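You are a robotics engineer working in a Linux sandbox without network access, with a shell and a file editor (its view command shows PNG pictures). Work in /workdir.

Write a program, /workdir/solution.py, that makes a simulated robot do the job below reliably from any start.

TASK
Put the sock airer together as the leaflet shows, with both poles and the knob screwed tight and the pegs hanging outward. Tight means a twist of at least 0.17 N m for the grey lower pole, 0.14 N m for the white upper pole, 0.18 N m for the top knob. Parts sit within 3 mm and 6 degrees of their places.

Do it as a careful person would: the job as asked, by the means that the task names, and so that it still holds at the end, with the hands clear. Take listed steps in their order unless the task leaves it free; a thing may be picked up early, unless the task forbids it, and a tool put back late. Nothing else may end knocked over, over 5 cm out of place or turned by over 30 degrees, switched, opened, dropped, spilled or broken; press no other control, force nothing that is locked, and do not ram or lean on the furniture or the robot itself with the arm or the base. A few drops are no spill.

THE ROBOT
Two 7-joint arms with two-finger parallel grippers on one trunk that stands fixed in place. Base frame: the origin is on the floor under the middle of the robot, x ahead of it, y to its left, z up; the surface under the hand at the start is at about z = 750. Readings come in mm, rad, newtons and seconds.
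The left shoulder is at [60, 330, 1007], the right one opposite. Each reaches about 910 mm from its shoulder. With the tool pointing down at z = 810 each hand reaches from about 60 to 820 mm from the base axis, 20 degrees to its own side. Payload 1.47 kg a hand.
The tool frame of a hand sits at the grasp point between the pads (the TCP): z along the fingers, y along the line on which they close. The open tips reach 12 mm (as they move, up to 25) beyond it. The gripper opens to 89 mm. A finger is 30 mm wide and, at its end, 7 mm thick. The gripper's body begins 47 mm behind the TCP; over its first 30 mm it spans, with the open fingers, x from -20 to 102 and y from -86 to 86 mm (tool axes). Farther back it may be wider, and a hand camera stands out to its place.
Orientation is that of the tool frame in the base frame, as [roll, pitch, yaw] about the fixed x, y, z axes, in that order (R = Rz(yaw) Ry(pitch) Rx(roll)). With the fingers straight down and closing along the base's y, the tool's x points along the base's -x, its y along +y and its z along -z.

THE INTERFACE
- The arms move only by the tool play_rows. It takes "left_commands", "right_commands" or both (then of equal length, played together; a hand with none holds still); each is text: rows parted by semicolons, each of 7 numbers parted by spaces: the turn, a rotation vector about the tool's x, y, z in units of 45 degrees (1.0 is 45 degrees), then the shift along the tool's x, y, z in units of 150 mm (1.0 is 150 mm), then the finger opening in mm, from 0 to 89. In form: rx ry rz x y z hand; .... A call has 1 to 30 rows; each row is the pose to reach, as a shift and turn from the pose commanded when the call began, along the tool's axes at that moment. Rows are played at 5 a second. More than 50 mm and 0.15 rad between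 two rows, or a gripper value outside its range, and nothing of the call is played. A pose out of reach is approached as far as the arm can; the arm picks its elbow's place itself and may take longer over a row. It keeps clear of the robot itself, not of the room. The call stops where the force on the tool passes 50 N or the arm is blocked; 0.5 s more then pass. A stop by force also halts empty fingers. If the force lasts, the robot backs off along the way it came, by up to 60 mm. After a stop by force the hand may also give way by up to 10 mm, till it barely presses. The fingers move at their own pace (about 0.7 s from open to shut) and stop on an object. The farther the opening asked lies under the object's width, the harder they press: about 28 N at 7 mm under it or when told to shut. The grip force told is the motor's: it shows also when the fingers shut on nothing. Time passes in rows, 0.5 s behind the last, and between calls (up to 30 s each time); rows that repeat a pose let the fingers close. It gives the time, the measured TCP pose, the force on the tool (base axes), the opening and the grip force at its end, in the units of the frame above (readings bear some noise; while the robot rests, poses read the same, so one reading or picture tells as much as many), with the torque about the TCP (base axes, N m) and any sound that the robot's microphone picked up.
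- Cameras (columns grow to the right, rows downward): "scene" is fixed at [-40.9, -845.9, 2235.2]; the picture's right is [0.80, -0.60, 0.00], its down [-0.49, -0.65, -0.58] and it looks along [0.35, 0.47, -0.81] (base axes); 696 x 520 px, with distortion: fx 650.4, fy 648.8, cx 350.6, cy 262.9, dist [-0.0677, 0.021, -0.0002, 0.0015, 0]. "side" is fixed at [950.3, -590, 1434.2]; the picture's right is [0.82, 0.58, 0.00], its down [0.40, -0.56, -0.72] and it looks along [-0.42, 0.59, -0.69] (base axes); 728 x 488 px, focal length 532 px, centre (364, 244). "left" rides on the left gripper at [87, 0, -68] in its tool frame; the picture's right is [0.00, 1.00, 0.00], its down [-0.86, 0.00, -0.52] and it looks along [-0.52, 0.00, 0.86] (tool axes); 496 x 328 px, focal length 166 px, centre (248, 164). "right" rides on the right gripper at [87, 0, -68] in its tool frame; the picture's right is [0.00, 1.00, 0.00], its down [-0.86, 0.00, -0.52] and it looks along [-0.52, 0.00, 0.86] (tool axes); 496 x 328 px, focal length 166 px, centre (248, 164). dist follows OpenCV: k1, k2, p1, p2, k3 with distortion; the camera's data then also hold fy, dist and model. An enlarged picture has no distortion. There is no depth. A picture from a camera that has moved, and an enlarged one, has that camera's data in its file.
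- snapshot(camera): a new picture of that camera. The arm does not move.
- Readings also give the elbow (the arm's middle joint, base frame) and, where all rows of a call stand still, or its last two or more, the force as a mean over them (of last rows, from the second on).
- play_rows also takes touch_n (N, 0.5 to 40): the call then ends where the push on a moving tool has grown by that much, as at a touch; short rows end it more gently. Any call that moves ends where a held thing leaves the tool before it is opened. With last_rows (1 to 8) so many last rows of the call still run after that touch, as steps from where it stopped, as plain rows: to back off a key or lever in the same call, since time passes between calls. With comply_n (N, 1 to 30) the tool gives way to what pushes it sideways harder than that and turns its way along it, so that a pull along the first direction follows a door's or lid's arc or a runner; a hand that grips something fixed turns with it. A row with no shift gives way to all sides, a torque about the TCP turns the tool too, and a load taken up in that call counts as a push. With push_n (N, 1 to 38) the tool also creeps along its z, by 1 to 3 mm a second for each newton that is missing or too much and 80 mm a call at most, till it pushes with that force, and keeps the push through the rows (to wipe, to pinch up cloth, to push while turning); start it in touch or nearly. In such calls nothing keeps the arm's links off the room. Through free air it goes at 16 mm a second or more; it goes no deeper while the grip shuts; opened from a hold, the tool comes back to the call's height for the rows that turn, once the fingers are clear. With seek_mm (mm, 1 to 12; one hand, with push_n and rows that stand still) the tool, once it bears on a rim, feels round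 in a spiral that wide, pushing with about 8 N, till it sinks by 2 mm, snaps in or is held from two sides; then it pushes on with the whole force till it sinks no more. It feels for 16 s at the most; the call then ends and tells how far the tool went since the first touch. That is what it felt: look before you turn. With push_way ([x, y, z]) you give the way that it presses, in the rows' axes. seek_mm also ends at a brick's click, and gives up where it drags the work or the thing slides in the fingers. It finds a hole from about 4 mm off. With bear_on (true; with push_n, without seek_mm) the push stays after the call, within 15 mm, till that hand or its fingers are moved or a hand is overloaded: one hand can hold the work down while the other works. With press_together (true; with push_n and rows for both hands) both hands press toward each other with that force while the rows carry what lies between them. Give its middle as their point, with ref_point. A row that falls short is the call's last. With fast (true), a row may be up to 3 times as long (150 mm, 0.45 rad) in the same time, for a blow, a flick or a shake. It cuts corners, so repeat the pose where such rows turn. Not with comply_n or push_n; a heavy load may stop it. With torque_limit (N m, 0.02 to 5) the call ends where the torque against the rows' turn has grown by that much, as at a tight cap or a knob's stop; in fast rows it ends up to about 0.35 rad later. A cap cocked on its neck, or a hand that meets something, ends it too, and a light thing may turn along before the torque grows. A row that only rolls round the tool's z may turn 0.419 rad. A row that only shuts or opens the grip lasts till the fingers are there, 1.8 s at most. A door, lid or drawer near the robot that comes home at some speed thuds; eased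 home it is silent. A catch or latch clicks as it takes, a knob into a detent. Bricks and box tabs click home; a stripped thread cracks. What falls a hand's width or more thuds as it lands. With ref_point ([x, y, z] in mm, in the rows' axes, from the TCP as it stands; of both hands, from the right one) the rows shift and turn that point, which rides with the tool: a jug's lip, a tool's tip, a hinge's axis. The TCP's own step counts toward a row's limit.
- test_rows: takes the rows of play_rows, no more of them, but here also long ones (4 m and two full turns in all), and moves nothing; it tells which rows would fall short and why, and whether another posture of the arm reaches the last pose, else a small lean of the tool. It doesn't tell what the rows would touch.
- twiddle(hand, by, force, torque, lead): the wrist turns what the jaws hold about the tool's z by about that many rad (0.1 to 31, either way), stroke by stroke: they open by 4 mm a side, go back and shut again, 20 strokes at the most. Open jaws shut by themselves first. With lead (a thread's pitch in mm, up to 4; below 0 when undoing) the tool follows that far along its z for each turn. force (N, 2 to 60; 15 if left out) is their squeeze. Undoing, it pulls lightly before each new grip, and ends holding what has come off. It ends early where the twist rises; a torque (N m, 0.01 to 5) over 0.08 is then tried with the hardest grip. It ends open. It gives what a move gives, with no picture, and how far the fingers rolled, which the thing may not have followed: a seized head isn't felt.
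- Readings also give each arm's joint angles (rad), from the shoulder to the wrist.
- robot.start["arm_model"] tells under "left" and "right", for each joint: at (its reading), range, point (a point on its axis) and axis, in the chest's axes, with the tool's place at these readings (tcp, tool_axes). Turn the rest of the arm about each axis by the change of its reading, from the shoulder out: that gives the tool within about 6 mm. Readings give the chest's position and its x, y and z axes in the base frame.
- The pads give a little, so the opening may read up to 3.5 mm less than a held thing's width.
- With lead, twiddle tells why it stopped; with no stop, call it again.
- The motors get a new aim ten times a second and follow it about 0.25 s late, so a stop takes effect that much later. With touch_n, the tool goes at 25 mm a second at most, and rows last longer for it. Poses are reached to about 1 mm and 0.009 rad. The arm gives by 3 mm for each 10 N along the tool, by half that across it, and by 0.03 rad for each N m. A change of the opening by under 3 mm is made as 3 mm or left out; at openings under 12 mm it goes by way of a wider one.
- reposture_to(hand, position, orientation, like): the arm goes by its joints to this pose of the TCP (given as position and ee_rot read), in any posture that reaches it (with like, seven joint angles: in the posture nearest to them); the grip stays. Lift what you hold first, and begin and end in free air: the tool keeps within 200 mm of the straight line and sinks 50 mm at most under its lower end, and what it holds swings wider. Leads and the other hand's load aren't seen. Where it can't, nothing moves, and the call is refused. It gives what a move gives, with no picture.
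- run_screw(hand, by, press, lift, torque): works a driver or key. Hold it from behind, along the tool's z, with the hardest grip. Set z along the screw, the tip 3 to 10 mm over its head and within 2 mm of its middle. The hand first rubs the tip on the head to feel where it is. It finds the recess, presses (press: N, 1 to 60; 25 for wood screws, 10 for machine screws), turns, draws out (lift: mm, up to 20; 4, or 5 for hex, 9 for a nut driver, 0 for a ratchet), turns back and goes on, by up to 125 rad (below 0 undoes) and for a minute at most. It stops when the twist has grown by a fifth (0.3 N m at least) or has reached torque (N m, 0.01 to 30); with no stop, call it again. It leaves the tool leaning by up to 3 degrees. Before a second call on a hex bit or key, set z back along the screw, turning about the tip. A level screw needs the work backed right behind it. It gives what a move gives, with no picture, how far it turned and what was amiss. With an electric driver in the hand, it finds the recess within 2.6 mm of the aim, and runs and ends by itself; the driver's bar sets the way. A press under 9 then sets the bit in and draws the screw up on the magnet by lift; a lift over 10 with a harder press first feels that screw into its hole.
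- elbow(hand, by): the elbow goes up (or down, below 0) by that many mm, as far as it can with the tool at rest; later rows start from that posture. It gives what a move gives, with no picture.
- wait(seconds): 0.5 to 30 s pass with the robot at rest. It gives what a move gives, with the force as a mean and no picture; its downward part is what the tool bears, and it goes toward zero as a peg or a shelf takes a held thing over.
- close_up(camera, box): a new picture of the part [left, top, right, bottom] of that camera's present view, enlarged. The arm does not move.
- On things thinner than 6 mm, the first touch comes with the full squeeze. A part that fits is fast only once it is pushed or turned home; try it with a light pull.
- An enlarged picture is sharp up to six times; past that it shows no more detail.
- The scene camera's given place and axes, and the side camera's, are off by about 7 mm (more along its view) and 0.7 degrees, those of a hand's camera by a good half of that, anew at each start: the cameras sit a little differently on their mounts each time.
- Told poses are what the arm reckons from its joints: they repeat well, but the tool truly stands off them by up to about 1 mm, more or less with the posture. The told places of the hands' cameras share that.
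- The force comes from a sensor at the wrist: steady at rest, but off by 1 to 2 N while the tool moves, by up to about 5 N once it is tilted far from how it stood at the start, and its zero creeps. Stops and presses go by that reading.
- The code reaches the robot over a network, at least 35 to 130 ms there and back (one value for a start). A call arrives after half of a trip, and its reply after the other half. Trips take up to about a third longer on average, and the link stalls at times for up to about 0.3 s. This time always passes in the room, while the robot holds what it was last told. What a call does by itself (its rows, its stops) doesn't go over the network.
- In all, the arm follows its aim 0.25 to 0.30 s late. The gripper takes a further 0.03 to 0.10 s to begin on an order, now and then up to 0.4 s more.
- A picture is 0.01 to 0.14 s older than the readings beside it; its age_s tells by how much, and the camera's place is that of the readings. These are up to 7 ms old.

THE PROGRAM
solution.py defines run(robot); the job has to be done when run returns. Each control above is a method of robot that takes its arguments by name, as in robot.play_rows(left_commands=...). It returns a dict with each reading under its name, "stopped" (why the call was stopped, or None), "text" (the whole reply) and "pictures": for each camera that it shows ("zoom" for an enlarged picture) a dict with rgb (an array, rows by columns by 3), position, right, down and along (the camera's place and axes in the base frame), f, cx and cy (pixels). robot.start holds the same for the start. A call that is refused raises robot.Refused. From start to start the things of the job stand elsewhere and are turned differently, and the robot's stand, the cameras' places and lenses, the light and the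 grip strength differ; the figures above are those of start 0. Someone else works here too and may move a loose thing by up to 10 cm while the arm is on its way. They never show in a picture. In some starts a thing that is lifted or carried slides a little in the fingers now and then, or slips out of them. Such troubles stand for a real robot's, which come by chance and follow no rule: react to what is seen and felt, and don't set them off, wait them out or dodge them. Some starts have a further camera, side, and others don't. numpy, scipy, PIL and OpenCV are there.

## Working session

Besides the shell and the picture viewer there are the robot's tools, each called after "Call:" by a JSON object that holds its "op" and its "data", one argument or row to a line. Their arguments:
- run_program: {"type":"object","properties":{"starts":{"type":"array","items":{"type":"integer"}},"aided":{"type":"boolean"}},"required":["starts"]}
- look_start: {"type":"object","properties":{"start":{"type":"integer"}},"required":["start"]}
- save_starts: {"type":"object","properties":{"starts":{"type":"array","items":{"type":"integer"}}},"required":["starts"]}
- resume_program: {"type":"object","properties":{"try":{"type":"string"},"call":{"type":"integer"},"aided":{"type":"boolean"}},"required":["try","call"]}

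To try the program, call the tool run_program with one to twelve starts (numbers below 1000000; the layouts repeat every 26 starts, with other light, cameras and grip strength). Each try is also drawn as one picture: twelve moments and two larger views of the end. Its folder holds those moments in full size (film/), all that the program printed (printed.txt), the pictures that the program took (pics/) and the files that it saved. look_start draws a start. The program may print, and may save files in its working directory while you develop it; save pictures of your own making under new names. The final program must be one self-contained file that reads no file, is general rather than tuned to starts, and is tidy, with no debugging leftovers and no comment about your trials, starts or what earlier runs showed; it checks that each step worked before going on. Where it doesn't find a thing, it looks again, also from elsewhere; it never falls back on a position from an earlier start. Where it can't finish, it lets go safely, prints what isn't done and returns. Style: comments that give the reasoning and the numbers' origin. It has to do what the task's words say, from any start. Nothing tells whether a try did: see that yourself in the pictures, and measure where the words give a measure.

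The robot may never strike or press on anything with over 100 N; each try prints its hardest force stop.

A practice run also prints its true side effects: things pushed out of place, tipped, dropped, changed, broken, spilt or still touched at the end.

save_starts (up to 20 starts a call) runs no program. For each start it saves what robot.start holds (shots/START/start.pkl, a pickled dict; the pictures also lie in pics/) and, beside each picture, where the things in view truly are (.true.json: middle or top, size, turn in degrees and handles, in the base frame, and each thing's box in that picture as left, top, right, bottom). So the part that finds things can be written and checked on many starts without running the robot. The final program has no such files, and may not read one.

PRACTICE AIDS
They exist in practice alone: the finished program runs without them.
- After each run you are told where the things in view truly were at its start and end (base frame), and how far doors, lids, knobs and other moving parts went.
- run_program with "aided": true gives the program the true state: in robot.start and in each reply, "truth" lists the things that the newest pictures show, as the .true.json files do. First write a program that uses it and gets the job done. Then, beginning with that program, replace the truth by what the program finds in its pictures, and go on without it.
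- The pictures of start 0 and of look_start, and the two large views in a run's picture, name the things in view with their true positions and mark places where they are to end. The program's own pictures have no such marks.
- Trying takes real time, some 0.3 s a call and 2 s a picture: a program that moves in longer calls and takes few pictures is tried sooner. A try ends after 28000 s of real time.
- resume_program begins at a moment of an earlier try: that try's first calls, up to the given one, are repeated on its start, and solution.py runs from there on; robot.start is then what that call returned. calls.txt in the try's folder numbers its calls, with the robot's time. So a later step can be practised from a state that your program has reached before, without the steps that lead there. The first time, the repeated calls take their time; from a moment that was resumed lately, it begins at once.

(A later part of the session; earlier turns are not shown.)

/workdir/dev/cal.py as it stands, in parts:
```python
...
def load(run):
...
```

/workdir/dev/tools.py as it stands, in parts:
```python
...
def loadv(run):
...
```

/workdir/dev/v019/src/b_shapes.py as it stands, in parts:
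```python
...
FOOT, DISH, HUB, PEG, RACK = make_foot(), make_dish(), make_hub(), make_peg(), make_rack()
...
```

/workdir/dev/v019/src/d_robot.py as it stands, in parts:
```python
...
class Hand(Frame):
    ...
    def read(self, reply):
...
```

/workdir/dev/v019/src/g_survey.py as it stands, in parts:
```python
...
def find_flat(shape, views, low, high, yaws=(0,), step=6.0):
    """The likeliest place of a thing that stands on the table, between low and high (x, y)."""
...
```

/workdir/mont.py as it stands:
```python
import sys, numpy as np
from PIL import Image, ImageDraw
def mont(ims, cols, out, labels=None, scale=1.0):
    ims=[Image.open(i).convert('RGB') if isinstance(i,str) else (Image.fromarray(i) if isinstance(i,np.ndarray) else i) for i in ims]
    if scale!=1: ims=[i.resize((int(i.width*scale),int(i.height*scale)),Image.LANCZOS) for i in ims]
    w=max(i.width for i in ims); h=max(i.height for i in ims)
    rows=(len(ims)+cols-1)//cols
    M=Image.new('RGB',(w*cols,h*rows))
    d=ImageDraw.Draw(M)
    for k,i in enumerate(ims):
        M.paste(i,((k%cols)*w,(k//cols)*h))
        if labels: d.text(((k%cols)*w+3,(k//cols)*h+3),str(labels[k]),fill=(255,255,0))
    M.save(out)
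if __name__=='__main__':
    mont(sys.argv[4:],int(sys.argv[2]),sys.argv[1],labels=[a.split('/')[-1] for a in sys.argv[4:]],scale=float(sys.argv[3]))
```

```bash
cd /workdir; cat src/b_shapes.py src/c_vision.py
```

```text
# ----------------------------------------------------------------------------------------
# The things. Their sizes were measured on enlarged pictures; a part's z is up as it is fitted.
# ----------------------------------------------------------------------------------------
TABLE_Z = 750.0
TABLE_CORNER = np.array([-200, -240])           # its front right one, from the rack
BOARD_THICK = 8.0
ACROSS = pose(R=np.column_stack([Y, Z, X]))     # for outlines drawn in y and z
SIXTHS = [turn(Z * k * 60 * DEG) for k in range(6)]


def with_stud(shape, z0, z1):
    """An M8 stud with a chamfered end."""
    shape.prism(circle(8)[:, :2] * 4.1, z0, z1 - 1, edges=False).ring(2.95, z1, 1)
    shape.tubes.append((4.09, z0 + 1, z1 - 2))
    return shape.done()


def make_foot():
    s = Shape("foot", "dark", 3).prism(circle(24)[:, :2] * 74, 0, 13.5, edges=False)
    s.prism(circle(12)[:, :2] * 55, 13, 16, edges=False)
    return with_stud(s.ring(74.85, 0, -1, 1, 2.9).ring(74.85, 13.6, 1, 1, 1.8), 16, 34)


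def make_dish():
    s = Shape("dish", "blue", 3).prism(circle(24)[:, :2] * 56, 0, 3, edges=False)
    for k in range(18):
        s.prism([(54, 0), (55.5, 0), (59.8, 18), (58, 18)], -10, 10, turn(Z * k * 20 * DEG) @ ACROSS, edges=False)
    return s.ring(56.3, 0, -1).ring(61.1, 18, 1).ring(58, 18, 1, -1).ring(4.4, 4, 1, -1).done()


def make_hub():
    s = Shape("hub", "teal").prism(circle(24)[:, :2] * 40, 0, 28, edges=False).ring(40, 0, -1).ring(4.4, 28, 1, -1)
    s.tubes.append((40, 0, 16))
    a = np.linspace(9, 51, 12) * DEG
    for T in SIXTHS:
        out, side, way = T[:3, 0], T[:3, 1], apply(T, np.column_stack([np.cos(a), np.sin(a), 0 * a]))
        s.edge(way * 40 + 28 * Z, cross(Z, way), Z, way).line(*apply(T, [(12.1, -4, 28), (12.1, 4, 28)]), Z, out)
        for k in (-1, 1):
            s.line(*apply(T, [(13, 4.3 * k, 28), (39, 4.3 * k, 28)]), Z, -k * side)
    return s.done()


def with_arm_ends(s):
    """Adds an arm's hook and post. x runs outward from the hook's middle; z is 0 on the bar's underside."""
    return s.box(-2.9, 3, -4, 4, -18, 0, rounding=0.6).box(95.1, 100.9, -2.9, 2.9, 9.8, 24.8, rounding=0.6).join()


def make_peg():
    """The origin is in the square socket's lower mouth; the clip is on the +x side."""
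    s = Shape("peg", "orange", 1.5).box(-6.5, 6.5, -6.5, 6.5, 0, 15.9, rounding=0.6)
    s.box(6.5, 13, -3.8, 3.8, 5.5, 11.9, rounding=0.6)
    jaw = [(2.7, -41.3), (4.2, -39.3), (4.95, -15)]
    s.prism(jaw + [(-y, z) for y, z in jaw[::-1]], 12, 21.9, ACROSS, 0.4)
    for k in (1, -1):
        s.prism([(0.3 * k, -15), (4.95 * k, -15), (8.4 * k, 17.85), (5.85 * k, 17.85)][::k], 12, 21.9, ACROSS, 0.4)
    s.join()
    for (z, up), (u, v) in itertools.product(((0, -Z), (15.9, Z)), ((X, Y), (Y, X), (-X, Y), (-Y, X))):
        s.line(3.55 * u - 3 * v + z * Z, 3.55 * u + 3 * v + z * Z, up, -u)
    return s.done()


def make_rack():
    """The origin is under the middle of the six arms, which lie 50 mm apart and point along -y."""
    s = Shape("rack", "wood", 4).box(-160, 160, -184, 66, 0, 8).box(-145, 145, -125, -113, 8, 54.5)
    s.box(-145, 145, 28.5, 38.5, 8, 28).box(-145, 145, -29, -19, 8, 28)
    for x in range(-125, 126, 50):
        s.box(x - 3, x + 3, -122, -116, 54.5, 69, edges=False)
        for k in (-1, 1):
            s.box(x + 5 * k, x + 11 * k, 28.5, 38.5, 28, 34, edges=False)
    return s.join()


def tip_of(opening):
    """How far the fingertips reach beyond the TCP: they swing on 55 mm links, 12 mm open, 25 at most."""
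    return np.sqrt(55.0 ** 2 - (opening / 2 - 9) ** 2) - 29.9


@functools.cache
def gripper(opening, whole=True):
    """The hand in the tool frame, or its fingers alone."""
    s, y, z = Shape("hand", "dark", 2.5), opening / 2, tip_of(opening)
    for k in (1, -1):
        s.box(-16, 16, k * y, k * (y + 6.5), z - 38, z, edges=False)
        s.box(-10, 10, k * (y + 6), k * (y + 13), z - 38, z - 7, edges=False)
        links = [(y + 2, z - 37), (13, -72), (46, -90), (y + 50 - opening ** 2 / 900, z - 61 - opening / 5.5),
                 (y + 19, z - 39)]
        s.prism([(k * a, b) for a, b in links][::k], -15, 15, ACROSS, edges=False)
    if not whole:
        return s.done()
    sideways = pose(R=np.column_stack([X, Z, -Y]))
    s.prism([(24, -47), (-24, -47), (-39, -150), (39, -150)], -51, 51, sideways, edges=False)
    s.prism([(90, -50), (70, -62), (30, -115), (36, -130), (98, -90), (110, -72)], -16, 16, sideways, edges=False)
    return s.box(-60, -30, -19, 19, -140, -83, edges=False).done()


def fingertips(opening):
    """The straight parts of the fingertips' outline, as the hand's own camera sees them."""
    s, y, z = Shape("fingertips", "dark", 1.5), opening / 2 + 0.12, tip_of(opening)
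    for k in (1, -1):
        s.box(-10, 10, k * (y + 1), k * (y + 3), z - 30, z - 8, edges=False)
        s.line((-11, k * y, z - 1.25), (11, k * y, z - 1.25), Z, -k * Y)
        s.line((-14.6, k * y, z - 30), (-14.6, k * y, z - 5), -X, -k * Y)
        s.line((16, k * (y + 5.94), z - 13), (16, k * (y + 5.94), z - 5), X, k * Y)
        s.edge([(14.9, k * (y + a), z - 1.15) for a in np.linspace(2.7, 5.1, 6)], Y, X, Z)
    return s.done()


FOOT, DISH, HUB, PEG, RACK = make_foot(), make_dish(), make_hub(), make_peg(), make_rack()
ARM = with_arm_ends(Shape("arm", "white").box(-2.9, 103.9, -4, 4, 0, 9.8, rounding=0.6))
ARM_ENDS = with_arm_ends(Shape("arm's ends", "white"))
LOWER = with_stud(Shape("grey pole", "dark").drum(12.05, 0, 70, 0.7), 70, 83)
UPPER = with_stud(Shape("white pole", "white").drum(10.9, 0, 64, 0.7), 64, 122)
DISC = Shape("lock disc", "white").drum(34, 0, 4).drum(14, 4, 16).join().ring(4.4, 16, 1, -1).done()
KNOB = Shape("knob", "teal").drum(15.7, 0, 20, 0.7).ring(4.4, 0, -1, -1).done()      # twelve-sided, taken as round
BOARD = Shape("board", "wood", 5).box(-160, 160, -125, 125, 0, BOARD_THICK).done()
LEAFLET = Shape("leaflet", "white", 6).box(2, 299, -210, 210, -1, 1, T=turn(-60 * DEG * Y)).done()     # A3, on a stand
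# Room to keep out of: the trolley behind the board and the laundry behind the rack, from their middles.
TROLLEY = Shape("trolley", step=20).box(150, 600, 130, 520, 0, 800, edges=False).done()
UNSURVEYED = Shape("parts not yet found", step=20).box(330, 900, -600, 600, 0, 130, edges=False).done()
LAUNDRY = (Shape("laundry", step=20).box(230, 600, -700, -170, 0, 30, edges=False)
           .box(90, 600, -700, -270, 0, 30, edges=False).box(240, 600, -700, -290, 0, 110, edges=False).done())


# ----------------------------------------------------------------------------------------
# Measuring: the shapes' edges are fitted to the edges in pictures.
# ----------------------------------------------------------------------------------------
STATION_SLACK = (7e-4, 0.4)     # rad and mm by which a hand stands off its told pose
PART_RADIUS = 70                # mm: the loose parts are smaller, the foot and the fixtures larger


def tint_of(rgb, tint):
    """How much white-balanced colours are like a part of that tint, and unlike what it lies on."""
    r, g, b = (rgb[..., i] + 4.0 for i in range(3))
    if tint == "orange":        # gloss pales a peg to the saturation of wood, but it stays redder
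        return ramp(1 - g / r - np.clip(0.5 - 0.46 * b / r, 0.16, 0.33), -0.02, 0.015) * ramp(r, 20, 30)
    if tint == "teal":
        return ramp(1 - r / g, 0.22, 0.40) * ramp(g / b, 0.75, 0.88) * ramp(g, 14, 24)
    if tint == "blue":
        return ramp(1 - r / b, 0.28, 0.42) * ramp(b / g, 1.15, 1.30) * ramp(b, 20, 32)
    if tint == "warm":
        return ramp(1 - b / r, 0.22, 0.34) * ramp(1 - g / r, 0.1, 0.17) * ramp(r, 20, 30)
    if tint == "wood":
        return ramp(1 - b / r, 0.15, 0.35)
    return 0.8 * (np.log(b) if tint == "white" else -np.log(r))


class View:
    """A picture, with the pose of the hand (station) and of the camera on that hand (mount)."""

    def __init__(self, picture, station, mount, gains=1.0, own=()):
        self.rgb, self.gains = picture["rgb"], np.float32(gains)
        self.f, self.centre = picture["f"], np.array([picture["cx"], picture["cy"]]) - 0.5
        self.size = np.array(self.rgb.shape[1::-1])
        self.station, self.mount, self.own = station, mount, list(own)
        self.smooth = cv2.GaussianBlur(self.rgb.astype(np.float32), (0, 0), 0.9) * self.gains
        self.tint = functools.cache(lambda tint: tint_of(self.smooth, tint).astype(np.float32))
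        self.clear = functools.cache(lambda others: 1 - self.cover([*self.own, *others], 1))

    @property
    def camera(self):
        return self.station.T @ self.mount.T

    @property
    def eye(self):
        return self.camera[:3, 3]

    def project(self, points):
        c = apply(inv(self.camera), points)
        return self.centre + self.f * c[..., :2] / np.maximum(c[..., 2:], 1.0)

    def inside(self, pixels, border=2):
        return ((pixels > border) & (pixels < self.size - 1 - border)).all(-1)

    def ray(self, pixels):
        xy = (np.asarray(pixels, float) - self.centre) / self.f
        return unit(np.concatenate([xy, np.ones_like(xy[..., :1])], -1)) @ self.camera[:3, :3].T

    def on_level(self, pixels, z):
        way = self.ray(pixels)
        return self.eye + way * (z - self.eye[2]) / np.minimum(way[..., 2:], -1e-3)

    def cover(self, bodies, grow=0):
        """A mask of the pixels that the bodies take up."""
        mask = np.zeros(self.rgb.shape[:2], np.uint8)
        for body in bodies:
            for corners, _, _ in body.shape.blocks:
                points = apply(body.world, corners)
                if apply(inv(self.camera), points)[:, 2].min() > 5:
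                    cv2.fillConvexPoly(mask, cv2.convexHull(np.int32(self.project(points) * 4)), 1, shift=2)
        return cv2.dilate(mask, np.ones((2 * grow + 1,) * 2, np.uint8)).astype(np.float32)

    def mask(self, tint, others):
        """Where a part of that tint shows. Off the boards, a warm patch is a peg unless it is wide: the floor."""
        if tint != "orange":
            return self.tint(tint)
        wood = self.cover([body for body in others if body.shape.tint == "wood"], 2 + int(self.f / 200))
        n = int(22 * self.f / max(self.eye[2] - TABLE_Z, 150))
        floor = cv2.dilate(cv2.erode(self.tint("warm") * (1 - wood) * (1 - self.tint(tint)), np.ones((n, n))),
                           np.ones((2 * n, 2 * n)))
        return np.maximum(self.tint(tint), self.tint("warm") * (1 - wood) * (floor < 0.3))

    def hidden(self, points, others=()):
        eye, hidden = self.eye, np.zeros(len(points), bool)
        for body in [*self.own, *others]:
            hidden |= body.hides(eye, points)
        return hidden

    def behind(self, points, others):
        """As hidden, for very many points: by way of a coarse picture of distances."""
        grid = np.stack(np.meshgrid(*(np.arange(0, n, 4) for n in self.size)), -1)
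        eye, ends = self.eye, self.eye + 2000 * self.ray(grid.reshape(-1, 2))
        depth = 2000 * np.min([body.entry(eye, ends) for body in [*self.own, *others]], 0).reshape(grid.shape[:2])
        return norm(points - eye) > sample(depth, self.project(points) / 4) + 3


def sample(image, pixels):
    flat = np.resize(pixels.astype(np.float32), (pixels.size // 512 + 1, 256, 2))
    values = cv2.remap(image, flat, None, cv2.INTER_LINEAR, borderMode=cv2.BORDER_REPLICATE)
    return values.reshape(-1, *image.shape[2:])[:pixels.size // 2].reshape(pixels.shape[:-1] + image.shape[2:])


def lattice(low, high, step):
    return np.stack(np.meshgrid(*(np.arange(a, b + 1e-6, step) for a, b in zip(low, high)), indexing="ij"), -1)


def best_views(views, points):
    """Of each station's views, the sharpest that shows most of the points."""
    best = {}
    for view in sorted(views, key=lambda v: (min(0.8, v.inside(v.project(points)).mean()), v.f)):
        if view.inside(view.project(points.mean(0))):
            best[view.station] = view
    return list(best.values())


def find_edges(body, view, reach, others):
    """Looks for each visible edge point of body within reach (mm) across its expected place.

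    Gives the points, the pixels that a mm's shift of each moves it across its edge, how many
    pixels off the edge was found, a weight (0: none found), and whether it is on the silhouette.
    """
    W, C = body.world, view.camera
    places, tangents, outs, outer, shown = body.shape.outline(apply(inv(W), C[:3, 3]))
    points = apply(W, places)
    pixels = view.project(points)
    shown &= view.inside(pixels, 4)
    shown[shown] = ~view.hidden(points[shown], [o for o in others if o is not body])
    points, pixels, outer = points[shown], pixels[shown], outer[shown]
    if not len(points):
        return None
    along = unit(view.project(points + 0.1 * tangents[shown] @ W[:3, :3].T) - pixels)
    across = along[:, ::-1] * (1, -1)
    across *= np.sign(dot(across, view.project(points + 0.1 * outs[shown] @ W[:3, :3].T) - pixels))[:, None]
    c = apply(inv(C), points)
    scale = view.f / c[:, 2]
    lever = np.column_stack([across, -dot(across, c[:, :2]) / c[:, 2]]) * scale[:, None] @ C[:3, :3].T

    span = max(2.0, reach * np.median(scale))
    steps = np.arange(-int(span) - 4, int(span) + 5)
    strip = pixels[:, None] + across[:, None] * steps[:, None]
    colours = sum(sample(view.smooth, strip + along[:, None] * k) for k in (-1.5, 0, 1.5)) / 3
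    change = norm(colours[:, 3:-1] - colours[:, 1:-3])
    contrast = change / (colours[:, 2:-2].mean(-1) + 25)
    tint = tint_of(colours, body.shape.tint)
    fall = np.clip(tint[:, :-4] - tint[:, 4:], 0, 0.6) * outer[:, None]
    peak = (change[:, 1:-1] >= change[:, :-2]) & (change[:, 1:-1] > change[:, 2:]) & (contrast[:, 1:-1] > 0.03)
    strength = (np.minimum(contrast, 0.2) * (1 + 10 * fall))[:, 1:-1] * peak
    best = np.argmax(strength * np.exp(-np.square(steps[3:-3] / span)), 1)
    rows = np.arange(len(best))
    before, top, after = (change[rows, best + k] for k in range(3))
    off = steps[3:-3][best] + np.clip(0.5 * (before - after) / (before - 2 * top + after - 1e-6), -0.5, 0.5)
    weight = ramp(strength[rows, best], 0.02, 0.12) * np.where(outer, 1.0, 0.4)
    body.shown, body.across = shown, across  #DEV
    return points, lever, off, weight, outer


def fit(bodies, views, free, reaches=(6, 4, 2.5, 1.5, 1, 0.7), others=()):
    """Adjusts frames by least squares till the bodies' edges lie on those in the views.

    free maps each frame to how far off it may be: (rad, mm), or six values for its own axes.
    Each body's quality becomes the share of its visible edges that were found in their place;
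    that share of them all is given back. Stations may disagree by 2 mm, so unless some of them
    are free, all are let drift in the last rounds.
    """
    stations = {view.station: view.station.T for view in views}
    adrift = stations if len(stations) > 1 and not stations.keys() & free else {}
    free = free | dict.fromkeys(adrift, STATION_SLACK)
    slots = {frame: slice(6 * i, 6 * i + 6) for i, frame in enumerate(free)}
    began = {frame: inv(frame.T) for frame in free}
    prior = np.concatenate([np.repeat(s, 6 // len(s)) for s in free.values()] + [[]]) ** -2.0
    for reach in (*reaches, None):
        drift = np.concatenate([np.r_[turn_of(began[f] @ f.T), (began[f] @ f.T)[:3, 3]] for f in free] + [[]])
        A, b = np.diag(prior), -prior * drift
        for body in bodies:
            hits, seen = 0.0, 0.0
            for view in views:
                found = find_edges(body, view, reach or 0.7, {*bodies, *others})
                if found is None:
                    continue
                points, lever, off, weight, outer = found
                per_mm = norm(lever)
                hits += np.sum(np.where(outer, 1, 0.4) * (weight > 0.05) * (np.abs(off) < 0.8 + 0.3 * per_mm))
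                seen += np.sum(np.where(outer, 1, 0.4))
                if reach is None:
                    continue
                # Neighbouring points share their errors, so each counts as good to 0.4 mm only.
                weight = weight / (1 + np.square(off / (0.3 + 0.3 * reach * per_mm))) ** 2
                weight /= np.square(0.4 * per_mm) + 0.5
                J = np.zeros((len(off), len(b)))
                for frame, W, sign in ((body, body.world, 1), (view.station, view.station.T, -1),
                                       (view.mount, view.camera, -1),
                                       (body.carrier, body.carrier and body.carrier.T, 1)):
                    if frame in slots and (reach < 2 or frame not in adrift):
                        R = W[:3, :3]
                        J[:, slots[frame]] += sign * np.hstack([cross(points - W[:3, 3], lever) @ R, lever @ R])
                A += J.T @ (J * weight[:, None])
                b += J.T @ (weight * off)
            body.quality, body.seen = hits / (seen + 5), seen
        if reach is not None and free:
            step = np.linalg.solve(A, b)
            for frame, slot in slots.items():
                frame.T = frame.T @ pose(step[slot][3:]) @ turn(step[slot][:3])
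    for station, told in adrift.items():
        station.T = told
    return sum(body.quality * body.seen for body in bodies) / (sum(body.seen for body in bodies) + 1e-6)


def contrast(shape, T, views, others, step=2.0, shifts=np.zeros((1, 1, 3))):
    """The share of a shape's silhouette across which its tint falls, at T and each of the shifts. For
    a part, a fall on one side only is the edge of something larger, and wood inside is no part."""
    total, count = np.zeros((2, len(shifts)))
    others = tuple(other for other in others if other.shape not in (FOOT, DISH) or other.shape.tint == shape.tint)      # it may lie on those
    for view in views:
        points, _, outs, outer, shown = shape.outline(apply(inv(T), view.eye))
        if not len(some := np.flatnonzero(outer & shown)):
            continue
        some = some[np.linspace(0, len(some) - 1, 36).astype(int)]
        inner, beyond = (view.project(shifts + apply(T, points[some] + k * step * outs[some])) for k in (-1, 1))
        tint, clear = view.tint(shape.tint), view.clear(others)
        valid = sample(clear, beyond) * sample(clear, inner) * view.inside(beyond)
        fall = ramp(sample(tint, inner) - sample(tint, beyond), 0.02, 0.2) * valid
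        if shape.radius < PART_RADIUS:
            fall *= 1 - sample(view.tint("warm"), inner)
            total -= norm(fall @ unit((beyond - inner).mean(0))) / len(some)
        total, count = total + fall.mean(1), count + valid.mean(1)
    return total / (count + 0.3)


def sweep(shape, lies, views, low, high, others=(), step=3.0, most=5):
    """Likely poses of a shape: slides it, in each of the lies, over the area from low to high (x, y)."""
    grid, found = lattice((-8 * step, -8 * step, 0), (8 * step, 8 * step, 0), step).reshape(-1, 1, 3), []
    for x, y in itertools.product(*(np.arange(a + 8 * step, b + 8 * step, 17 * step) for a, b in zip(low, high))):
        near = grid + (x, y, TABLE_Z + 15)
        if shape.tint in ("teal", "blue") and max(sample(v.tint(shape.tint), v.project(near)).max() for v in views) < 0.5:
            continue
        sharpest = best_views(views, near.mean(0) + (8 * step + shape.radius) * circle(8)) if shape.radius < PART_RADIUS else views
        for T in shift(x, y) @ np.array(lies):
            score = contrast(shape, T, sharpest, others, step, grid)
            found.append((score.max(), pose(grid[score.argmax(), 0]) @ T))
    found.sort(key=lambda f: -f[0])
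    return found[:most]


def carve(shape, views, middle, span, others, most=10):
    """Likely poses, in any lie, of a brightly tinted shape within span of middle.

    Each point of space scores by how many of the views show the tint there. Random poses are
    bred till the shape's inside covers the best-scoring points.
    """
    random, step = np.random.default_rng(0), shape.radius / 20
    low, high = middle - span - shape.radius, middle + span + shape.radius
    low[2] = max(low[2], TABLE_Z - 2 * step)
    space = lattice(low, high, step)
    points, worth = space.reshape(-1, 3), 0.0
    for view in views:
        pixels = view.project(points)
        tinted = sample(view.mask(shape.tint, others), pixels)
        claimed = sample(view.cover([o for o in others if o.shape.tint == shape.tint]), pixels) > 0.5
        worth = worth + np.where(claimed | view.behind(points, others) | ~view.inside(pixels), 0.3, 2.5 * tinted - 1.5)
    worth, hopeful = worth / len(views), np.flatnonzero(worth > 0)
    worth[points[:, 2] < TABLE_Z - 1] = -1.5
    for body in others:
        worth[hopeful[body.distance(points[hopeful], 1) < -1]] = -1.5
    seeds = points[worth > 0.5 * worth.max() + 0.2]
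    if not len(seeds):
        return []
    worth = np.pad(worth.reshape(space.shape[:3]), 1, constant_values=-1.5)
    inside = random.uniform(shape.low, shape.high, (4000, 3))
    inside = inside[np.abs(shape.distance(inside) + 0.9) < 0.6][:130] - shape.middle

    def score(places, turns):
        cells = ((inside @ turns.transpose(0, 2, 1) + places[:, None] - low) / step + 1.5).astype(int)
        return worth.flat[np.ravel_multi_index(cells.T, worth.shape, mode="clip")].mean(0)

    places = seeds[random.integers(len(seeds), size=12000)] + random.normal(0, step, (12000, 3))
    turns = Rotation.random(len(places), random_state=random).as_matrix()
    scores = score(places, turns)
    for keep, spread in ((300, 1), (200, 0.8), (150, 0.6), (100, 0.45), (80, 0.3), (60, 0.2), (60, 0.12)):
        kept = np.argsort(-scores)[:keep].repeat(24)
        change = random.normal(0, spread, (len(kept), 6)) * (np.arange(len(kept)) % 24 > 0)[:, None]
        places = places[kept] + change[:, :3] * shape.radius / 12
        turns = turns[kept] @ Rotation.from_rotvec(change[:, 3:] * (0.15, 0.15, 0.4)).as_matrix()
        scores = score(places, turns)
        best = scores.reshape(keep, 24).argmax(1) + 24 * np.arange(keep)
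        places, turns, scores = places[best], turns[best], scores[best]
    found = []
    for i in np.argsort(-scores):
        T = pose(places[i], turns[i]) @ pose(-shape.middle)
        if not any(close(T, other, shape.radius / 6, 0.45) for _, other in found):
            found.append((scores[i], T))
    return found[:most]


def find_tinted(shape, views, low, high, others, most):
    """The parts of a brightly tinted shape in an area, however they lie.

    Points of space that look tinted from every station mark where to search. Each part that is
    found accounts for its pixels, so that parts that touch are told apart.
    """
    points = lattice((*low, TABLE_Z + 3), (*high, TABLE_Z + 75), shape.radius / 8).reshape(-1, 3)
    stations = list({view.station: 0 for view in views})
    views = [(stations.index(view.station), view) for view in sorted(views, key=lambda v: v.f)]
    votes, shown = np.zeros((2, len(stations), len(points)), bool)
    for i, view in views:
        pixels = view.project(points)
        inside = view.inside(pixels)
        mask = cv2.dilate(cv2.blur(view.mask(shape.tint, others), (2, 2)), np.ones((3, 3)))
        votes[i, inside], shown[i, inside] = sample(mask, pixels[inside]) > 0.6, True
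    some = votes.sum(0) >= 2
    points, votes, shown = points[some], votes[:, some], shown[:, some]
    for i, view in dict(views).items():
        votes &= votes[i] | ~shown[i] | view.hidden(points, others)

    found, known = [], [body for body in others if body.shape.tint == shape.tint]
    for _ in range(most + 4):
        for i, view in views if known else ():
            pixels = view.project(points)
            votes[i] &= ~view.inside(pixels) | (sample(view.cover(known, 2 + int(view.f / 300)), pixels) < 0.5)
        alive = votes.sum(0) >= 2
        if alive.sum() < 10 or len(found) == most:
            break
        cloud, weight = points[alive], votes[:, alive].sum(0) ** 2
        groups = norm(cloud[::len(cloud) // 300 + 1, None] - cloud) < 0.8 * shape.radius
        group = groups[np.argmax(groups @ weight)]
        middle = weight[group] @ cloud[group] / weight[group].sum()
        near = best_views([view for _, view in views], middle + 0.8 * shape.radius * circle(4))
        around = [body for body in [*others, *found] if norm(body.middle - middle) < body.shape.radius + 200]
        guesses, known = carve(shape, near, middle, 0.6 * shape.radius, around), []
        guesses = [(score, Body(shape, T)) for score, T in guesses if score > max(0.4, guesses[0][0] - 0.2)]
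        for _, body in guesses:
            fit([body], near, {body: (0.3, 4)}, (3, 2, 1.5), around)
        guesses.sort(key=lambda guess: -guess[0] / 2 - guess[1].quality)
        for _, body in guesses[:3]:
            fit([body], near, {body: (0.3, 4)}, (3, 2, 2, 1.5, 1, 1, 0.7), around)
        if guesses:
            known = [max(guesses[:3], key=lambda guess: guess[0] / 2 + guess[1].quality)[1]]
            found += known
        else:
            votes[:, norm(points - middle) < 0.8 * shape.radius] = False
    return found
```

```bash
cd /workdir; ls runs | grep -E '^01[679]' | tr '\n' ' '; cat > /tmp/t1.py <<'E'
exec(open('/workdir/dev/tools.py').read())
runs=sorted(os.path.basename(r) for r in glob.glob('/workdir/runs/01[679]_*'))[int(sys.argv[1])::2]
for r in runs:
    try: V=loadv(r)
    except Exception as e: print(r,e); continue
    vs=[V[1](),V[3]()]
    t=time.time()
    feet=[find_flat(FOOT,[v],(400,-300),(850,300),step=5) for v in vs]
    try: true=pickle.load(open(f'/workdir/runs/{r}/state_survey.pkl','rb'))['airer'][:2,3]
    except Exception: true=np.zeros(2)
    print(r,true.round(),*[((f.T[:2,3]-true).round(),round(float(f.quality),2)) for f in feet],'%.0fs'%(time.time()-t),flush=True)
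E
(python /tmp/t1.py 0 > /tmp/o0 2>&1 & python /tmp/t1.py 1 > /tmp/o1 2>&1; wait); cat /tmp/o0 /tmp/o1 | sed 's/array//g' | sort
```

```text
016_start13 016_start14 016_start15 016_start16 016_start17 016_start18 016_start19 016_start20 016_start21 016_start22 016_start23 016_start24 017_start137 017_start138 017_start139 017_start25 017_start38 017_start44 017_start45 017_start46 017_start47 017_start48 017_start49 017_start50 019_start156 019_start157 019_start158 019_start159 019_start160 019_start161 019_start162 019_start166 019_start167 019_start170 019_start171 019_start176 016_start13 [676. -19.] (([-4.,  8.]), 0.61) (([-2., -3.]), 0.86) 0s
016_start14 [655. -42.] (([ 2., -3.]), 0.9) (([-5.,  0.]), 0.87) 0s
016_start15 [655.  86.] (([-3., -1.]), 0.86) (([-1., -4.]), 0.66) 1s
016_start16 [ 688. -109.] (([ 3., -3.]), 0.92) (([1., 1.]), 0.71) 0s
016_start17 [697. -62.] (([-8.,  4.]), 0.58) (([-3., -2.]), 0.88) 0s
016_start18 [640.  92.] (([-2.,  5.]), 0.89) (([-5., -0.]), 0.86) 0s
016_start19 [ 665. -116.] (([-5., 11.]), 0.57) (([-8.,  5.]), 0.67) 0s
016_start20 [684. -52.] (([ 0., -1.]), 0.82) (([1., 3.]), 0.51) 0s
016_start21 [680. 111.] (([-1.,  2.]), 0.87) (([ 6., -0.]), 0.91) 0s
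016_start22 [695. -44.] (([-1., -1.]), 0.91) (([5., 4.]), 0.89) 0s
016_start23 [711. 105.] (([ 4., -0.]), 0.88) (([5., 5.]), 0.9) 0s
016_start24 [587.  39.] (([ 2., -4.]), 0.87) (([-5.,  1.]), 0.87) 0s
017_start137 [724. 111.] (([-1., -6.]), 0.87) (([-1., -6.]), 0.89) 0s
017_start138 [652.  82.] (([-0., -9.]), 0.87) (([ 1., -0.]), 0.89) 0s
017_start139 [ 653. -147.] (([-1., -1.]), 0.91) (([ 1., -4.]), 0.88) 0s
017_start25 [705.  97.] (([0., 1.]), 0.87) (([5., 4.]), 0.85) 0s
017_start38 [550. -74.] (([-4.,  5.]), 0.7) (([ 1., -2.]), 0.92) 0s
017_start44 [640.  92.] (([ 2., -5.]), 0.89) (([-2., -4.]), 0.91) 0s
017_start45 [ 664. -117.] (([-3., -6.]), 0.88) (([-2.,  2.]), 0.88) 0s
017_start46 [684. -53.] (([-1., -0.]), 0.87) (([ 3., -0.]), 0.86) 0s
017_start47 [681. 111.] (([ 4., -3.]), 0.74) (([-1., -4.]), 0.9) 0s
017_start48 [695. -43.] (([ 2., -4.]), 0.91) (([-2.,  6.]), 0.86) 0s
017_start49 [711. 105.] (([-6.,  4.]), 0.56) (([2., 2.]), 0.85) 0s
017_start50 [587.  40.] (([-3., -6.]), 0.65) (([-2., -3.]), 0.77) 0s
019_start156 [586.  25.] (([4., 2.]), 0.89) (([-4., -3.]), 0.87) 0s
019_start157 [693. 306.] (([ -14., -306.]), 0.87) (([ -23., -299.]), 0.86) 0s
019_start158 [ 676. -103.] (([ 6., -0.]), 0.62) (([ 2., -6.]), 0.88) 0s
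019_start159 [648. -78.] (([-3.,  4.]), 0.74) (([-2., -5.]), 0.89) 0s
019_start160 [616. -80.] (([-5., -1.]), 0.85) (([ 1., -4.]), 0.92) 0s
019_start161 [655. -63.] (([-7.,  6.]), 0.85) (([1., 5.]), 0.89) 0s
019_start162 [709. -50.] (([8., 2.]), 0.88) (([-1.,  2.]), 0.87) 0s
019_start166 [555.   1.] (([2., 2.]), 0.89) (([1., 1.]), 0.83) 0s
019_start167 [638. -12.] (([-1.,  1.]), 0.77) (([-3.,  3.]), 0.87) 0s
019_start170 [655. -41.] (([ 3., -3.]), 0.87) (([-6., -2.]), 0.89) 0s
019_start171 [655.  85.] (([-4., -4.]), 0.58) (([3., 2.]), 0.87) 0s
019_start176 [684. -52.] (([ 5., -5.]), 0.71) (([ 4., -2.]), 0.86) 0s
```

```bash
cd /workdir; cat src/d_robot.py
```

```text
# ----------------------------------------------------------------------------------------
# The robot: kinematics, and one hand with its camera.
# ----------------------------------------------------------------------------------------
DOWN = pose(R=np.diag([1.0, -1, -1]))       # fingers down, camera on the side away from the robot
CAMERA_MOUNT = frame_zy((86.6, 0, -67.5), (-0.5178, 0, 0.8555), (-0.8555, 0, -0.5178))
LOOKING_DOWN = frame_zy((0, 0, 0), -Z, -X) @ inv(CAMERA_MOUNT)
PICTURE, FOCAL = np.array([496, 328]), 166.1
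# Balls that enclose an arm: column, shoulder, upper arm, elbow, forearm, wrist, flange.
LIMB_RADII = np.array([75, 75, 110, 85, 75, 80, 115, 85, 75, 65, 65, 65, 70, 85, 65, 55, 50])
WIDE_OPEN = 89


class Trouble(Exception):
    """A step went wrong; a new attempt may mend it."""


class Impasse(Exception):
    """A step cannot be done, and further attempts are of no use."""


class Chain:
    """An arm's kinematics, from the model that the robot gives at the start."""

    def __init__(self, start, side):
        model = start["arm_model"][side]
        chest = pose(start["chest position"], np.transpose(start["chest axes"]))
        self.at, self.range = np.array(model["at"]), np.array(model["range"])
        self.points, self.axes = apply(chest, model["point"]), unit(model["axis"] @ chest[:3, :3].T)
        tool = chest @ pose(model["tcp"], np.transpose(model["tool_axes"]))
        self.tool = frame_zy(tool[:3, 3], tool[:3, 2], tool[:3, 1])

    def forward(self, q):
        """The tool's pose, and a point and the direction of each joint's axis."""
        R, t, points, axes = np.eye(3), np.zeros(3), np.empty((7, 3)), np.empty((7, 3))
        for i, vector in enumerate(self.axes * (q - self.at)[:, None]):
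            points[i], axes[i] = R @ self.points[i] + t, R @ self.axes[i]
            R = R @ cv2.Rodrigues(vector)[0]
            t = points[i] - R @ self.points[i]
        return pose(t, R) @ self.tool, points, axes

    def limbs(self, q):
        """The middles of the balls that enclose the arm."""
        T, points, axes = self.forward(q)
        shoulder, upper, elbow, wrist = points[[1, 2, 3, 5]]
        fore = wrist + axes[4] * (axes[4] @ (elbow - wrist))
        return np.vstack([shoulder - np.outer((180, 90), Z), shoulder + np.outer((0, 0.35, 0.6, 0.85), upper - shoulder),
                          elbow, fore + np.outer(np.arange(7) / 6, wrist - fore), apply(T, np.outer((-260, -205, -160), Z))])

    def solve(self, T, q):
        """Damped Newton steps from q. The third joint stays, which keeps the elbow's side."""
        for _ in range(30):
            now, points, axes = self.forward(q)
            spin = cv2.Rodrigues(T[:3, :3] @ now[:3, :3].T)[0][:, 0]
            error = np.concatenate([(T - now)[:3, 3] / 300, spin])
            if np.abs(error).max() < 3e-4:
                return q
            J = np.vstack([cross(axes, now[:3, 3] - points).T / 300, axes.T]) * (1, 1, 0, 1, 1, 1, 1)
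            step = J.T @ np.linalg.solve(J @ J.T + 1e-3 * np.eye(6), error)
            q = q + step * min(1, 0.6 / np.abs(step).max())
        return None

    def easy(self, q):
        """Whether rows can be trusted there: off the stops, with the elbow and wrist not straight."""
        return (q is not None and (q > self.range[:, 0] + 0.15).all() and (q < self.range[:, 1] - 0.15).all()
                and 0.6 < q[3] < 2.85 and 0.3 < abs(q[5]) < 2.7)

    def may_reach(self, T, spare=0.0):
        """A quick test: the wrist, 250 mm behind the TCP, is at most 725 mm from the shoulder."""
        return math.dist(T[:3, 3] - 250 * T[:3, 2], self.points[1]) < 725 - spare

    def posture(self, T, *then, swivels=(0.0, 0.8, -0.8)):
        """Easy joint angles for T, from which the poses then are reached as well; or None."""
        if not all(map(self.may_reach, (T, *then))):
            return None
        wrist = apply(T, -250 * Z) - self.points[1]
        bearing = np.arctan2(wrist[1], wrist[0]) * self.axes[0, 2]
        for swivel in swivels:
            q = self.solve(T, np.array([bearing - swivel / 2, 0.1, swivel, 1.7, 0, 1.2, 0]))
            if q is not None:
                q[[4, 6]] = wrap(q[[4, 6]])
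                if self.easy(q) and all(self.easy(self.solve(other, q)) for other in then):
                    return q
        return None


class Hand(Frame):
    """T is the tool's pose as measured, aim the one commanded, from which rows are reckoned."""

    def __init__(self, robot, side):
        super().__init__(np.eye(4))
        self.robot, self.side, self.sign = robot, side, 1 if side == "left" else -1
        self.chain, self.mount, self.gains = Chain(robot.start, side), Frame(CAMERA_MOUNT), 1.0
        self.shoulder = self.chain.points[1]
        self.home = shift(350, 440 * self.sign, 1080) @ turn(0.3 * self.sign * Z) @ DOWN
        self.home_joints = self.chain.posture(self.home)
        self.other = self.held = self.grasp = None
        self.read(robot.start)
        self.aim, self.opening, self.swaying = self.T, min(self.width, WIDE_OPEN), True

    def read(self, reply):
        position, rot, self.q, self.force, self.torque = (
            np.array(reply[f"{self.side}_{key}"], float)
            for key in ("position", "ee_rot", "joint angles", "force", "wrist_torque"))
        T = pose(position, Rotation.from_euler("xyz", rot).as_matrix())
        if np.abs(T - self.T).max() > 0.15:
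            self.station = Frame(T)
        self.T, self.width = T, reply[self.side + "_grip_width"]
        self.body, self.limbs = Body(gripper(round(self.width)), T), self.chain.limbs(self.q)

    @contextlib.contextmanager
    def supposed(self, q):
        """For planning: within this, the arm counts as standing at those joint angles."""
        real = self.q, self.T, self.body, self.limbs
        self.q, self.T, self.limbs = q, self.chain.forward(q)[0], self.chain.limbs(q)
        self.body = Body(self.body.shape, self.T)
        yield
        self.q, self.T, self.body, self.limbs = real

    def call(self, control, aim=None, **arguments):
        reply = getattr(self.robot, control)(**arguments)
        self.read(reply)
        self.other.read(reply)
        short = aim is None or reply["stopped"] or "push_n" in arguments or "out of reach" in reply["text"]
        self.aim = self.T if short else aim
        self.swaying = self.other.swaying = control != "wait"
        trace(self, control, arguments, reply)  #DEV
        return reply

    def play(self, poses, opening=None, **options):
        """Plays the poses as rows, and tells why they were stopped, if they were."""
        self.opening = self.opening if opening is None else np.clip(opening, 0, WIDE_OPEN)
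        steps = [inv(self.aim) @ T for T in poses]
        rows = [(*turn_of(D) / (45 * DEG), *D[:3, 3] / 150, self.opening) for D in steps]
        options[self.side + "_commands"] = ";".join(" ".join(f"{v:.5f}" for v in row) for row in rows)
        return self.call("play_rows", poses[-1], **options)["stopped"]

    def line(self, T, step=40.0, **options):
        """Goes straight to T by rows of at most step mm and 0.14 rad."""
        far, turned = apart(self.aim, T)
        n = int(max(far / step, turned / 0.14)) + 1
        poses = [between(self.aim, T, (i + 1) / n) for i in range(n)]
        for i in range(0, n, 30):
            if stopped := self.play(poses[i:i + 30], **options):
                return stopped
        return None

    def fingers(self, opening):
        return self.play([self.aim], opening)

    def settle(self):
        """After a move the arm sways for most of a second, by up to half a degree, and more than it reads."""
        if self.swaying:
            self.call("wait", self.aim, seconds=0.5)

    def trim(self, T, **options):
        """Goes to T and takes out what the arm falls short. The height matters least."""
        for _ in range(4):
            stopped = self.line(T @ inv(self.T) @ self.aim, **options)
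            self.settle()
            if stopped or close(shift(z=(T - self.T)[2, 3] * 0.7) @ self.T, T, 0.3, 0.007):
                break

    def swing_to(self, q):
        """Goes straight in the joints, in pieces short enough that the tool's arc is never refused."""
        for joints in np.linspace(self.q, q, int(np.abs(q - self.q)[:6].max() / 0.8) + 2)[1:]:
            T = self.chain.forward(joints)[0]
            try:
                stopped = self.call("reposture_to", T, hand=self.side, position=T[:3, 3].tolist(), like=joints.tolist(),
                                    orientation=Rotation.from_matrix(T[:3, :3]).as_euler("xyz").tolist())["stopped"]
            except self.robot.Refused:
                note("refused", T[:3, 3], self.q, joints, sys.exc_info()[1])  #DEV
                stopped = next(filter(None, (self.line(self.chain.forward(part)[0], touch_n=15)
                                             for part in np.linspace(self.q, joints, 5)[1:])), None)
            if stopped:
                return stopped
        return None

    def look(self, point=None, radius=0.0):
        """A list with the camera's whole view, or with the part round a point enlarged; empty if that is out of view."""
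        self.settle()
        half = 1.0
        if point is not None:
            c = apply(inv(self.T @ self.mount.T), point)
            pixel = PICTURE / 2 + FOCAL * c[:2] / max(c[2], 1)
            if not (0 < pixel[0] < PICTURE[0] and 0 < pixel[1] < PICTURE[1]):
                return []
            half = max(FOCAL * radius * norm(c) / c[2] ** 2 / PICTURE[1], 1 / 12)      # sharp up to six times
        if half > 0.45:
            picture = self.robot.snapshot(camera=self.side)["pictures"][self.side]
        else:
            pixel = np.clip(pixel, half * PICTURE, (1 - half) * PICTURE)
            box = np.r_[pixel - half * PICTURE, pixel + half * PICTURE].round().astype(int).tolist()
            picture = self.robot.close_up(camera=self.side, box=box)["pictures"]["zoom"]
        fingers = Body(gripper(round(self.width), whole=False), np.eye(4), self.station)
        view = View(picture, self.station, self.mount, self.gains, [fingers, self.other.body])
        keep(self, picture, view)  #DEV
        return [view]


def gaze(point, far, bearing, lean, roll=0.0):
    """The tool pose whose camera looks at point from that far and that bearing, lean off the vertical.

    At roll 0 the hand stays on the robot's side of the camera, where its joints are easiest.
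    """
    way = -np.array([np.cos(bearing) * np.sin(lean), np.sin(bearing) * np.sin(lean), np.cos(lean)])
    return pose(point - far * way) @ swing(-Z, way) @ turn(roll * Z) @ LOOKING_DOWN


@functools.cache
def gazes(far, lean):
    return [gaze(np.zeros(3), far, bearing * DEG, lean * DEG, roll * DEG) for bearing in range(0, 360, 30) for roll in range(0, 360, 60)]
```

```bash
cd /workdir; grep -m3 -E "leaflet|calibrated" runs/019_start156/log.txt | cut -c1-420; for r in runs/01[679]_*; do echo -n "$(basename $r) "; grep -E "leaflet|calibrated" $r/log.txt | head -3 | grep -oE "q ?=? ?[01]\.[0-9]+" | tr '\n' ' '; echo; done
```

```text
[17 22 3 p4] <leaflet [814.7  83.6 750.4] tilt0.0 yaw-1.4 q0.69> <board [578.5 302.6 748.6] tilt0.0 yaw-0.1 q0.75> <rack [ 572.9 -172.4  747.1] tilt0.0 yaw0.1 q0.92>
[106 128 7 p32] calibrated 26 <foot [585.8  25.  749.2] tilt0.0 yaw0.0 q0.96> [0.87, 0.78, 0.86, 0.86, 0.82, 0.73] T([ 1.11  3.97 -4.3 ] [-0.  -0.2 -0. ]) T([-1.7  -1.33 -1.57] [0.2 0.1 0. ])
[144 162 17 p50] <leaflet [811.9  85.2 751.7] tilt0.0 yaw-2.0 q0.96> <board [575.2 304.3 748.3] tilt0.0 yaw-0.1 q0.91> <rack [ 574.8 -171.7  748.4] tilt0.0 yaw-0.0 q0.90>
016_start13 q0.69 q0.57 q0.51 q0.95 q0.97 q0.78 q0.88 
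016_start14 q0.57 q0.86 q0.87 q0.95 q0.99 q0.80 q0.87 
016_start15 q0.98 q0.70 q0.53 q0.95 q0.98 q0.74 q0.88 
016_start16 q0.78 q0.73 q0.67 q0.96 q0.81 q0.74 q0.82 
016_start17 q0.82 q0.70 q0.82 q0.93 q0.99 q0.92 q0.86 
016_start18 q0.83 q0.76 q0.81 q0.97 q0.97 q0.83 q0.85 
016_start19 q0.78 q0.59 q0.49 q0.90 q0.86 q0.73 q0.87 
016_start20 q0.74 q0.51 q0.47 q0.96 q0.92 q0.86 q0.85 
016_start21 q0.56 q0.77 q0.89 q0.96 q0.99 q0.79 q0.88 
016_start22 q0.77 q0.72 q0.89 q0.97 q0.99 q0.80 q0.87 
016_start23 q0.81 q0.63 q0.82 q0.96 q0.95 q0.76 q0.86 
016_start24 q0.61 q0.52 q0.91 q0.88 q0.99 q0.86 q0.88 
017_start137 q0.86 q0.69 q0.91 q0.96 q0.99 q0.73 q0.87 
017_start138 q0.81 q0.89 q0.91 q0.96 q0.96 q0.87 q0.90 
017_start139 q0.66 q0.85 q0.76 q0.96 q0.99 q0.86 q0.84 
017_start25 q0.70 q0.81 q0.90 q0.96 q0.98 q0.78 q0.84 
017_start38 q0.73 q0.72 q0.89 q0.97 q0.99 q0.80 q0.89 
017_start44 q0.75 q0.78 q0.90 q0.96 q0.94 q0.84 q0.87 
017_start45 q0.81 q0.61 q0.84 q0.97 q0.96 q0.74 q0.89 
017_start46 q0.65 q0.85 q0.87 q0.96 q0.90 q0.83 q0.88 
017_start47 q0.93 q0.46 q0.89 q0.96 q0.99 q0.78 q0.86 
017_start48 q0.49 q0.79 q0.90 q0.95 q0.99 q0.79 q0.85 
017_start49 q0.63 q0.50 q0.83 q0.93 q0.96 q0.72 q0.85 
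017_start50 q0.77 q0.47 q0.54 q0.95 q0.99 q0.85 q0.85 
019_start156 q0.69 q0.75 q0.92 q0.96 q0.96 q0.91 q0.90 
019_start157 q0.31 q0.17 q0.33 q0.33 q0.56 q0.17 q0.27 
019_start158 q0.79 q0.50 q0.79 q0.97 q0.92 q0.76 q0.88 
019_start159 q0.59 q0.61 q0.76 q0.97 q0.97 q0.90 q0.86 
019_start160 q0.89 q0.58 q0.89 q0.96 q0.99 q0.93 q0.80 
019_start161 q0.82 q0.82 q0.92 q0.97 q0.97 q0.81 q0.91 
019_start162 q0.60 q0.94 q0.90 q0.96 q0.85 q0.94 q0.88 
019_start166 q0.86 q0.73 q0.90 q0.96 q0.99 q0.81 q0.90 
019_start167 q0.83 q0.47 q0.85 q0.95 q0.96 q0.78 q0.85 
019_start170 q0.62 q0.82 q0.89 q0.95 q0.99 q0.80 q0.89 
019_start171 q0.87 q0.50 q0.91 q0.96 q0.98 q0.76 q0.89 
019_start176 q0.62 q0.62 q0.88 q0.97 q0.92 q0.82 q0.85 
```

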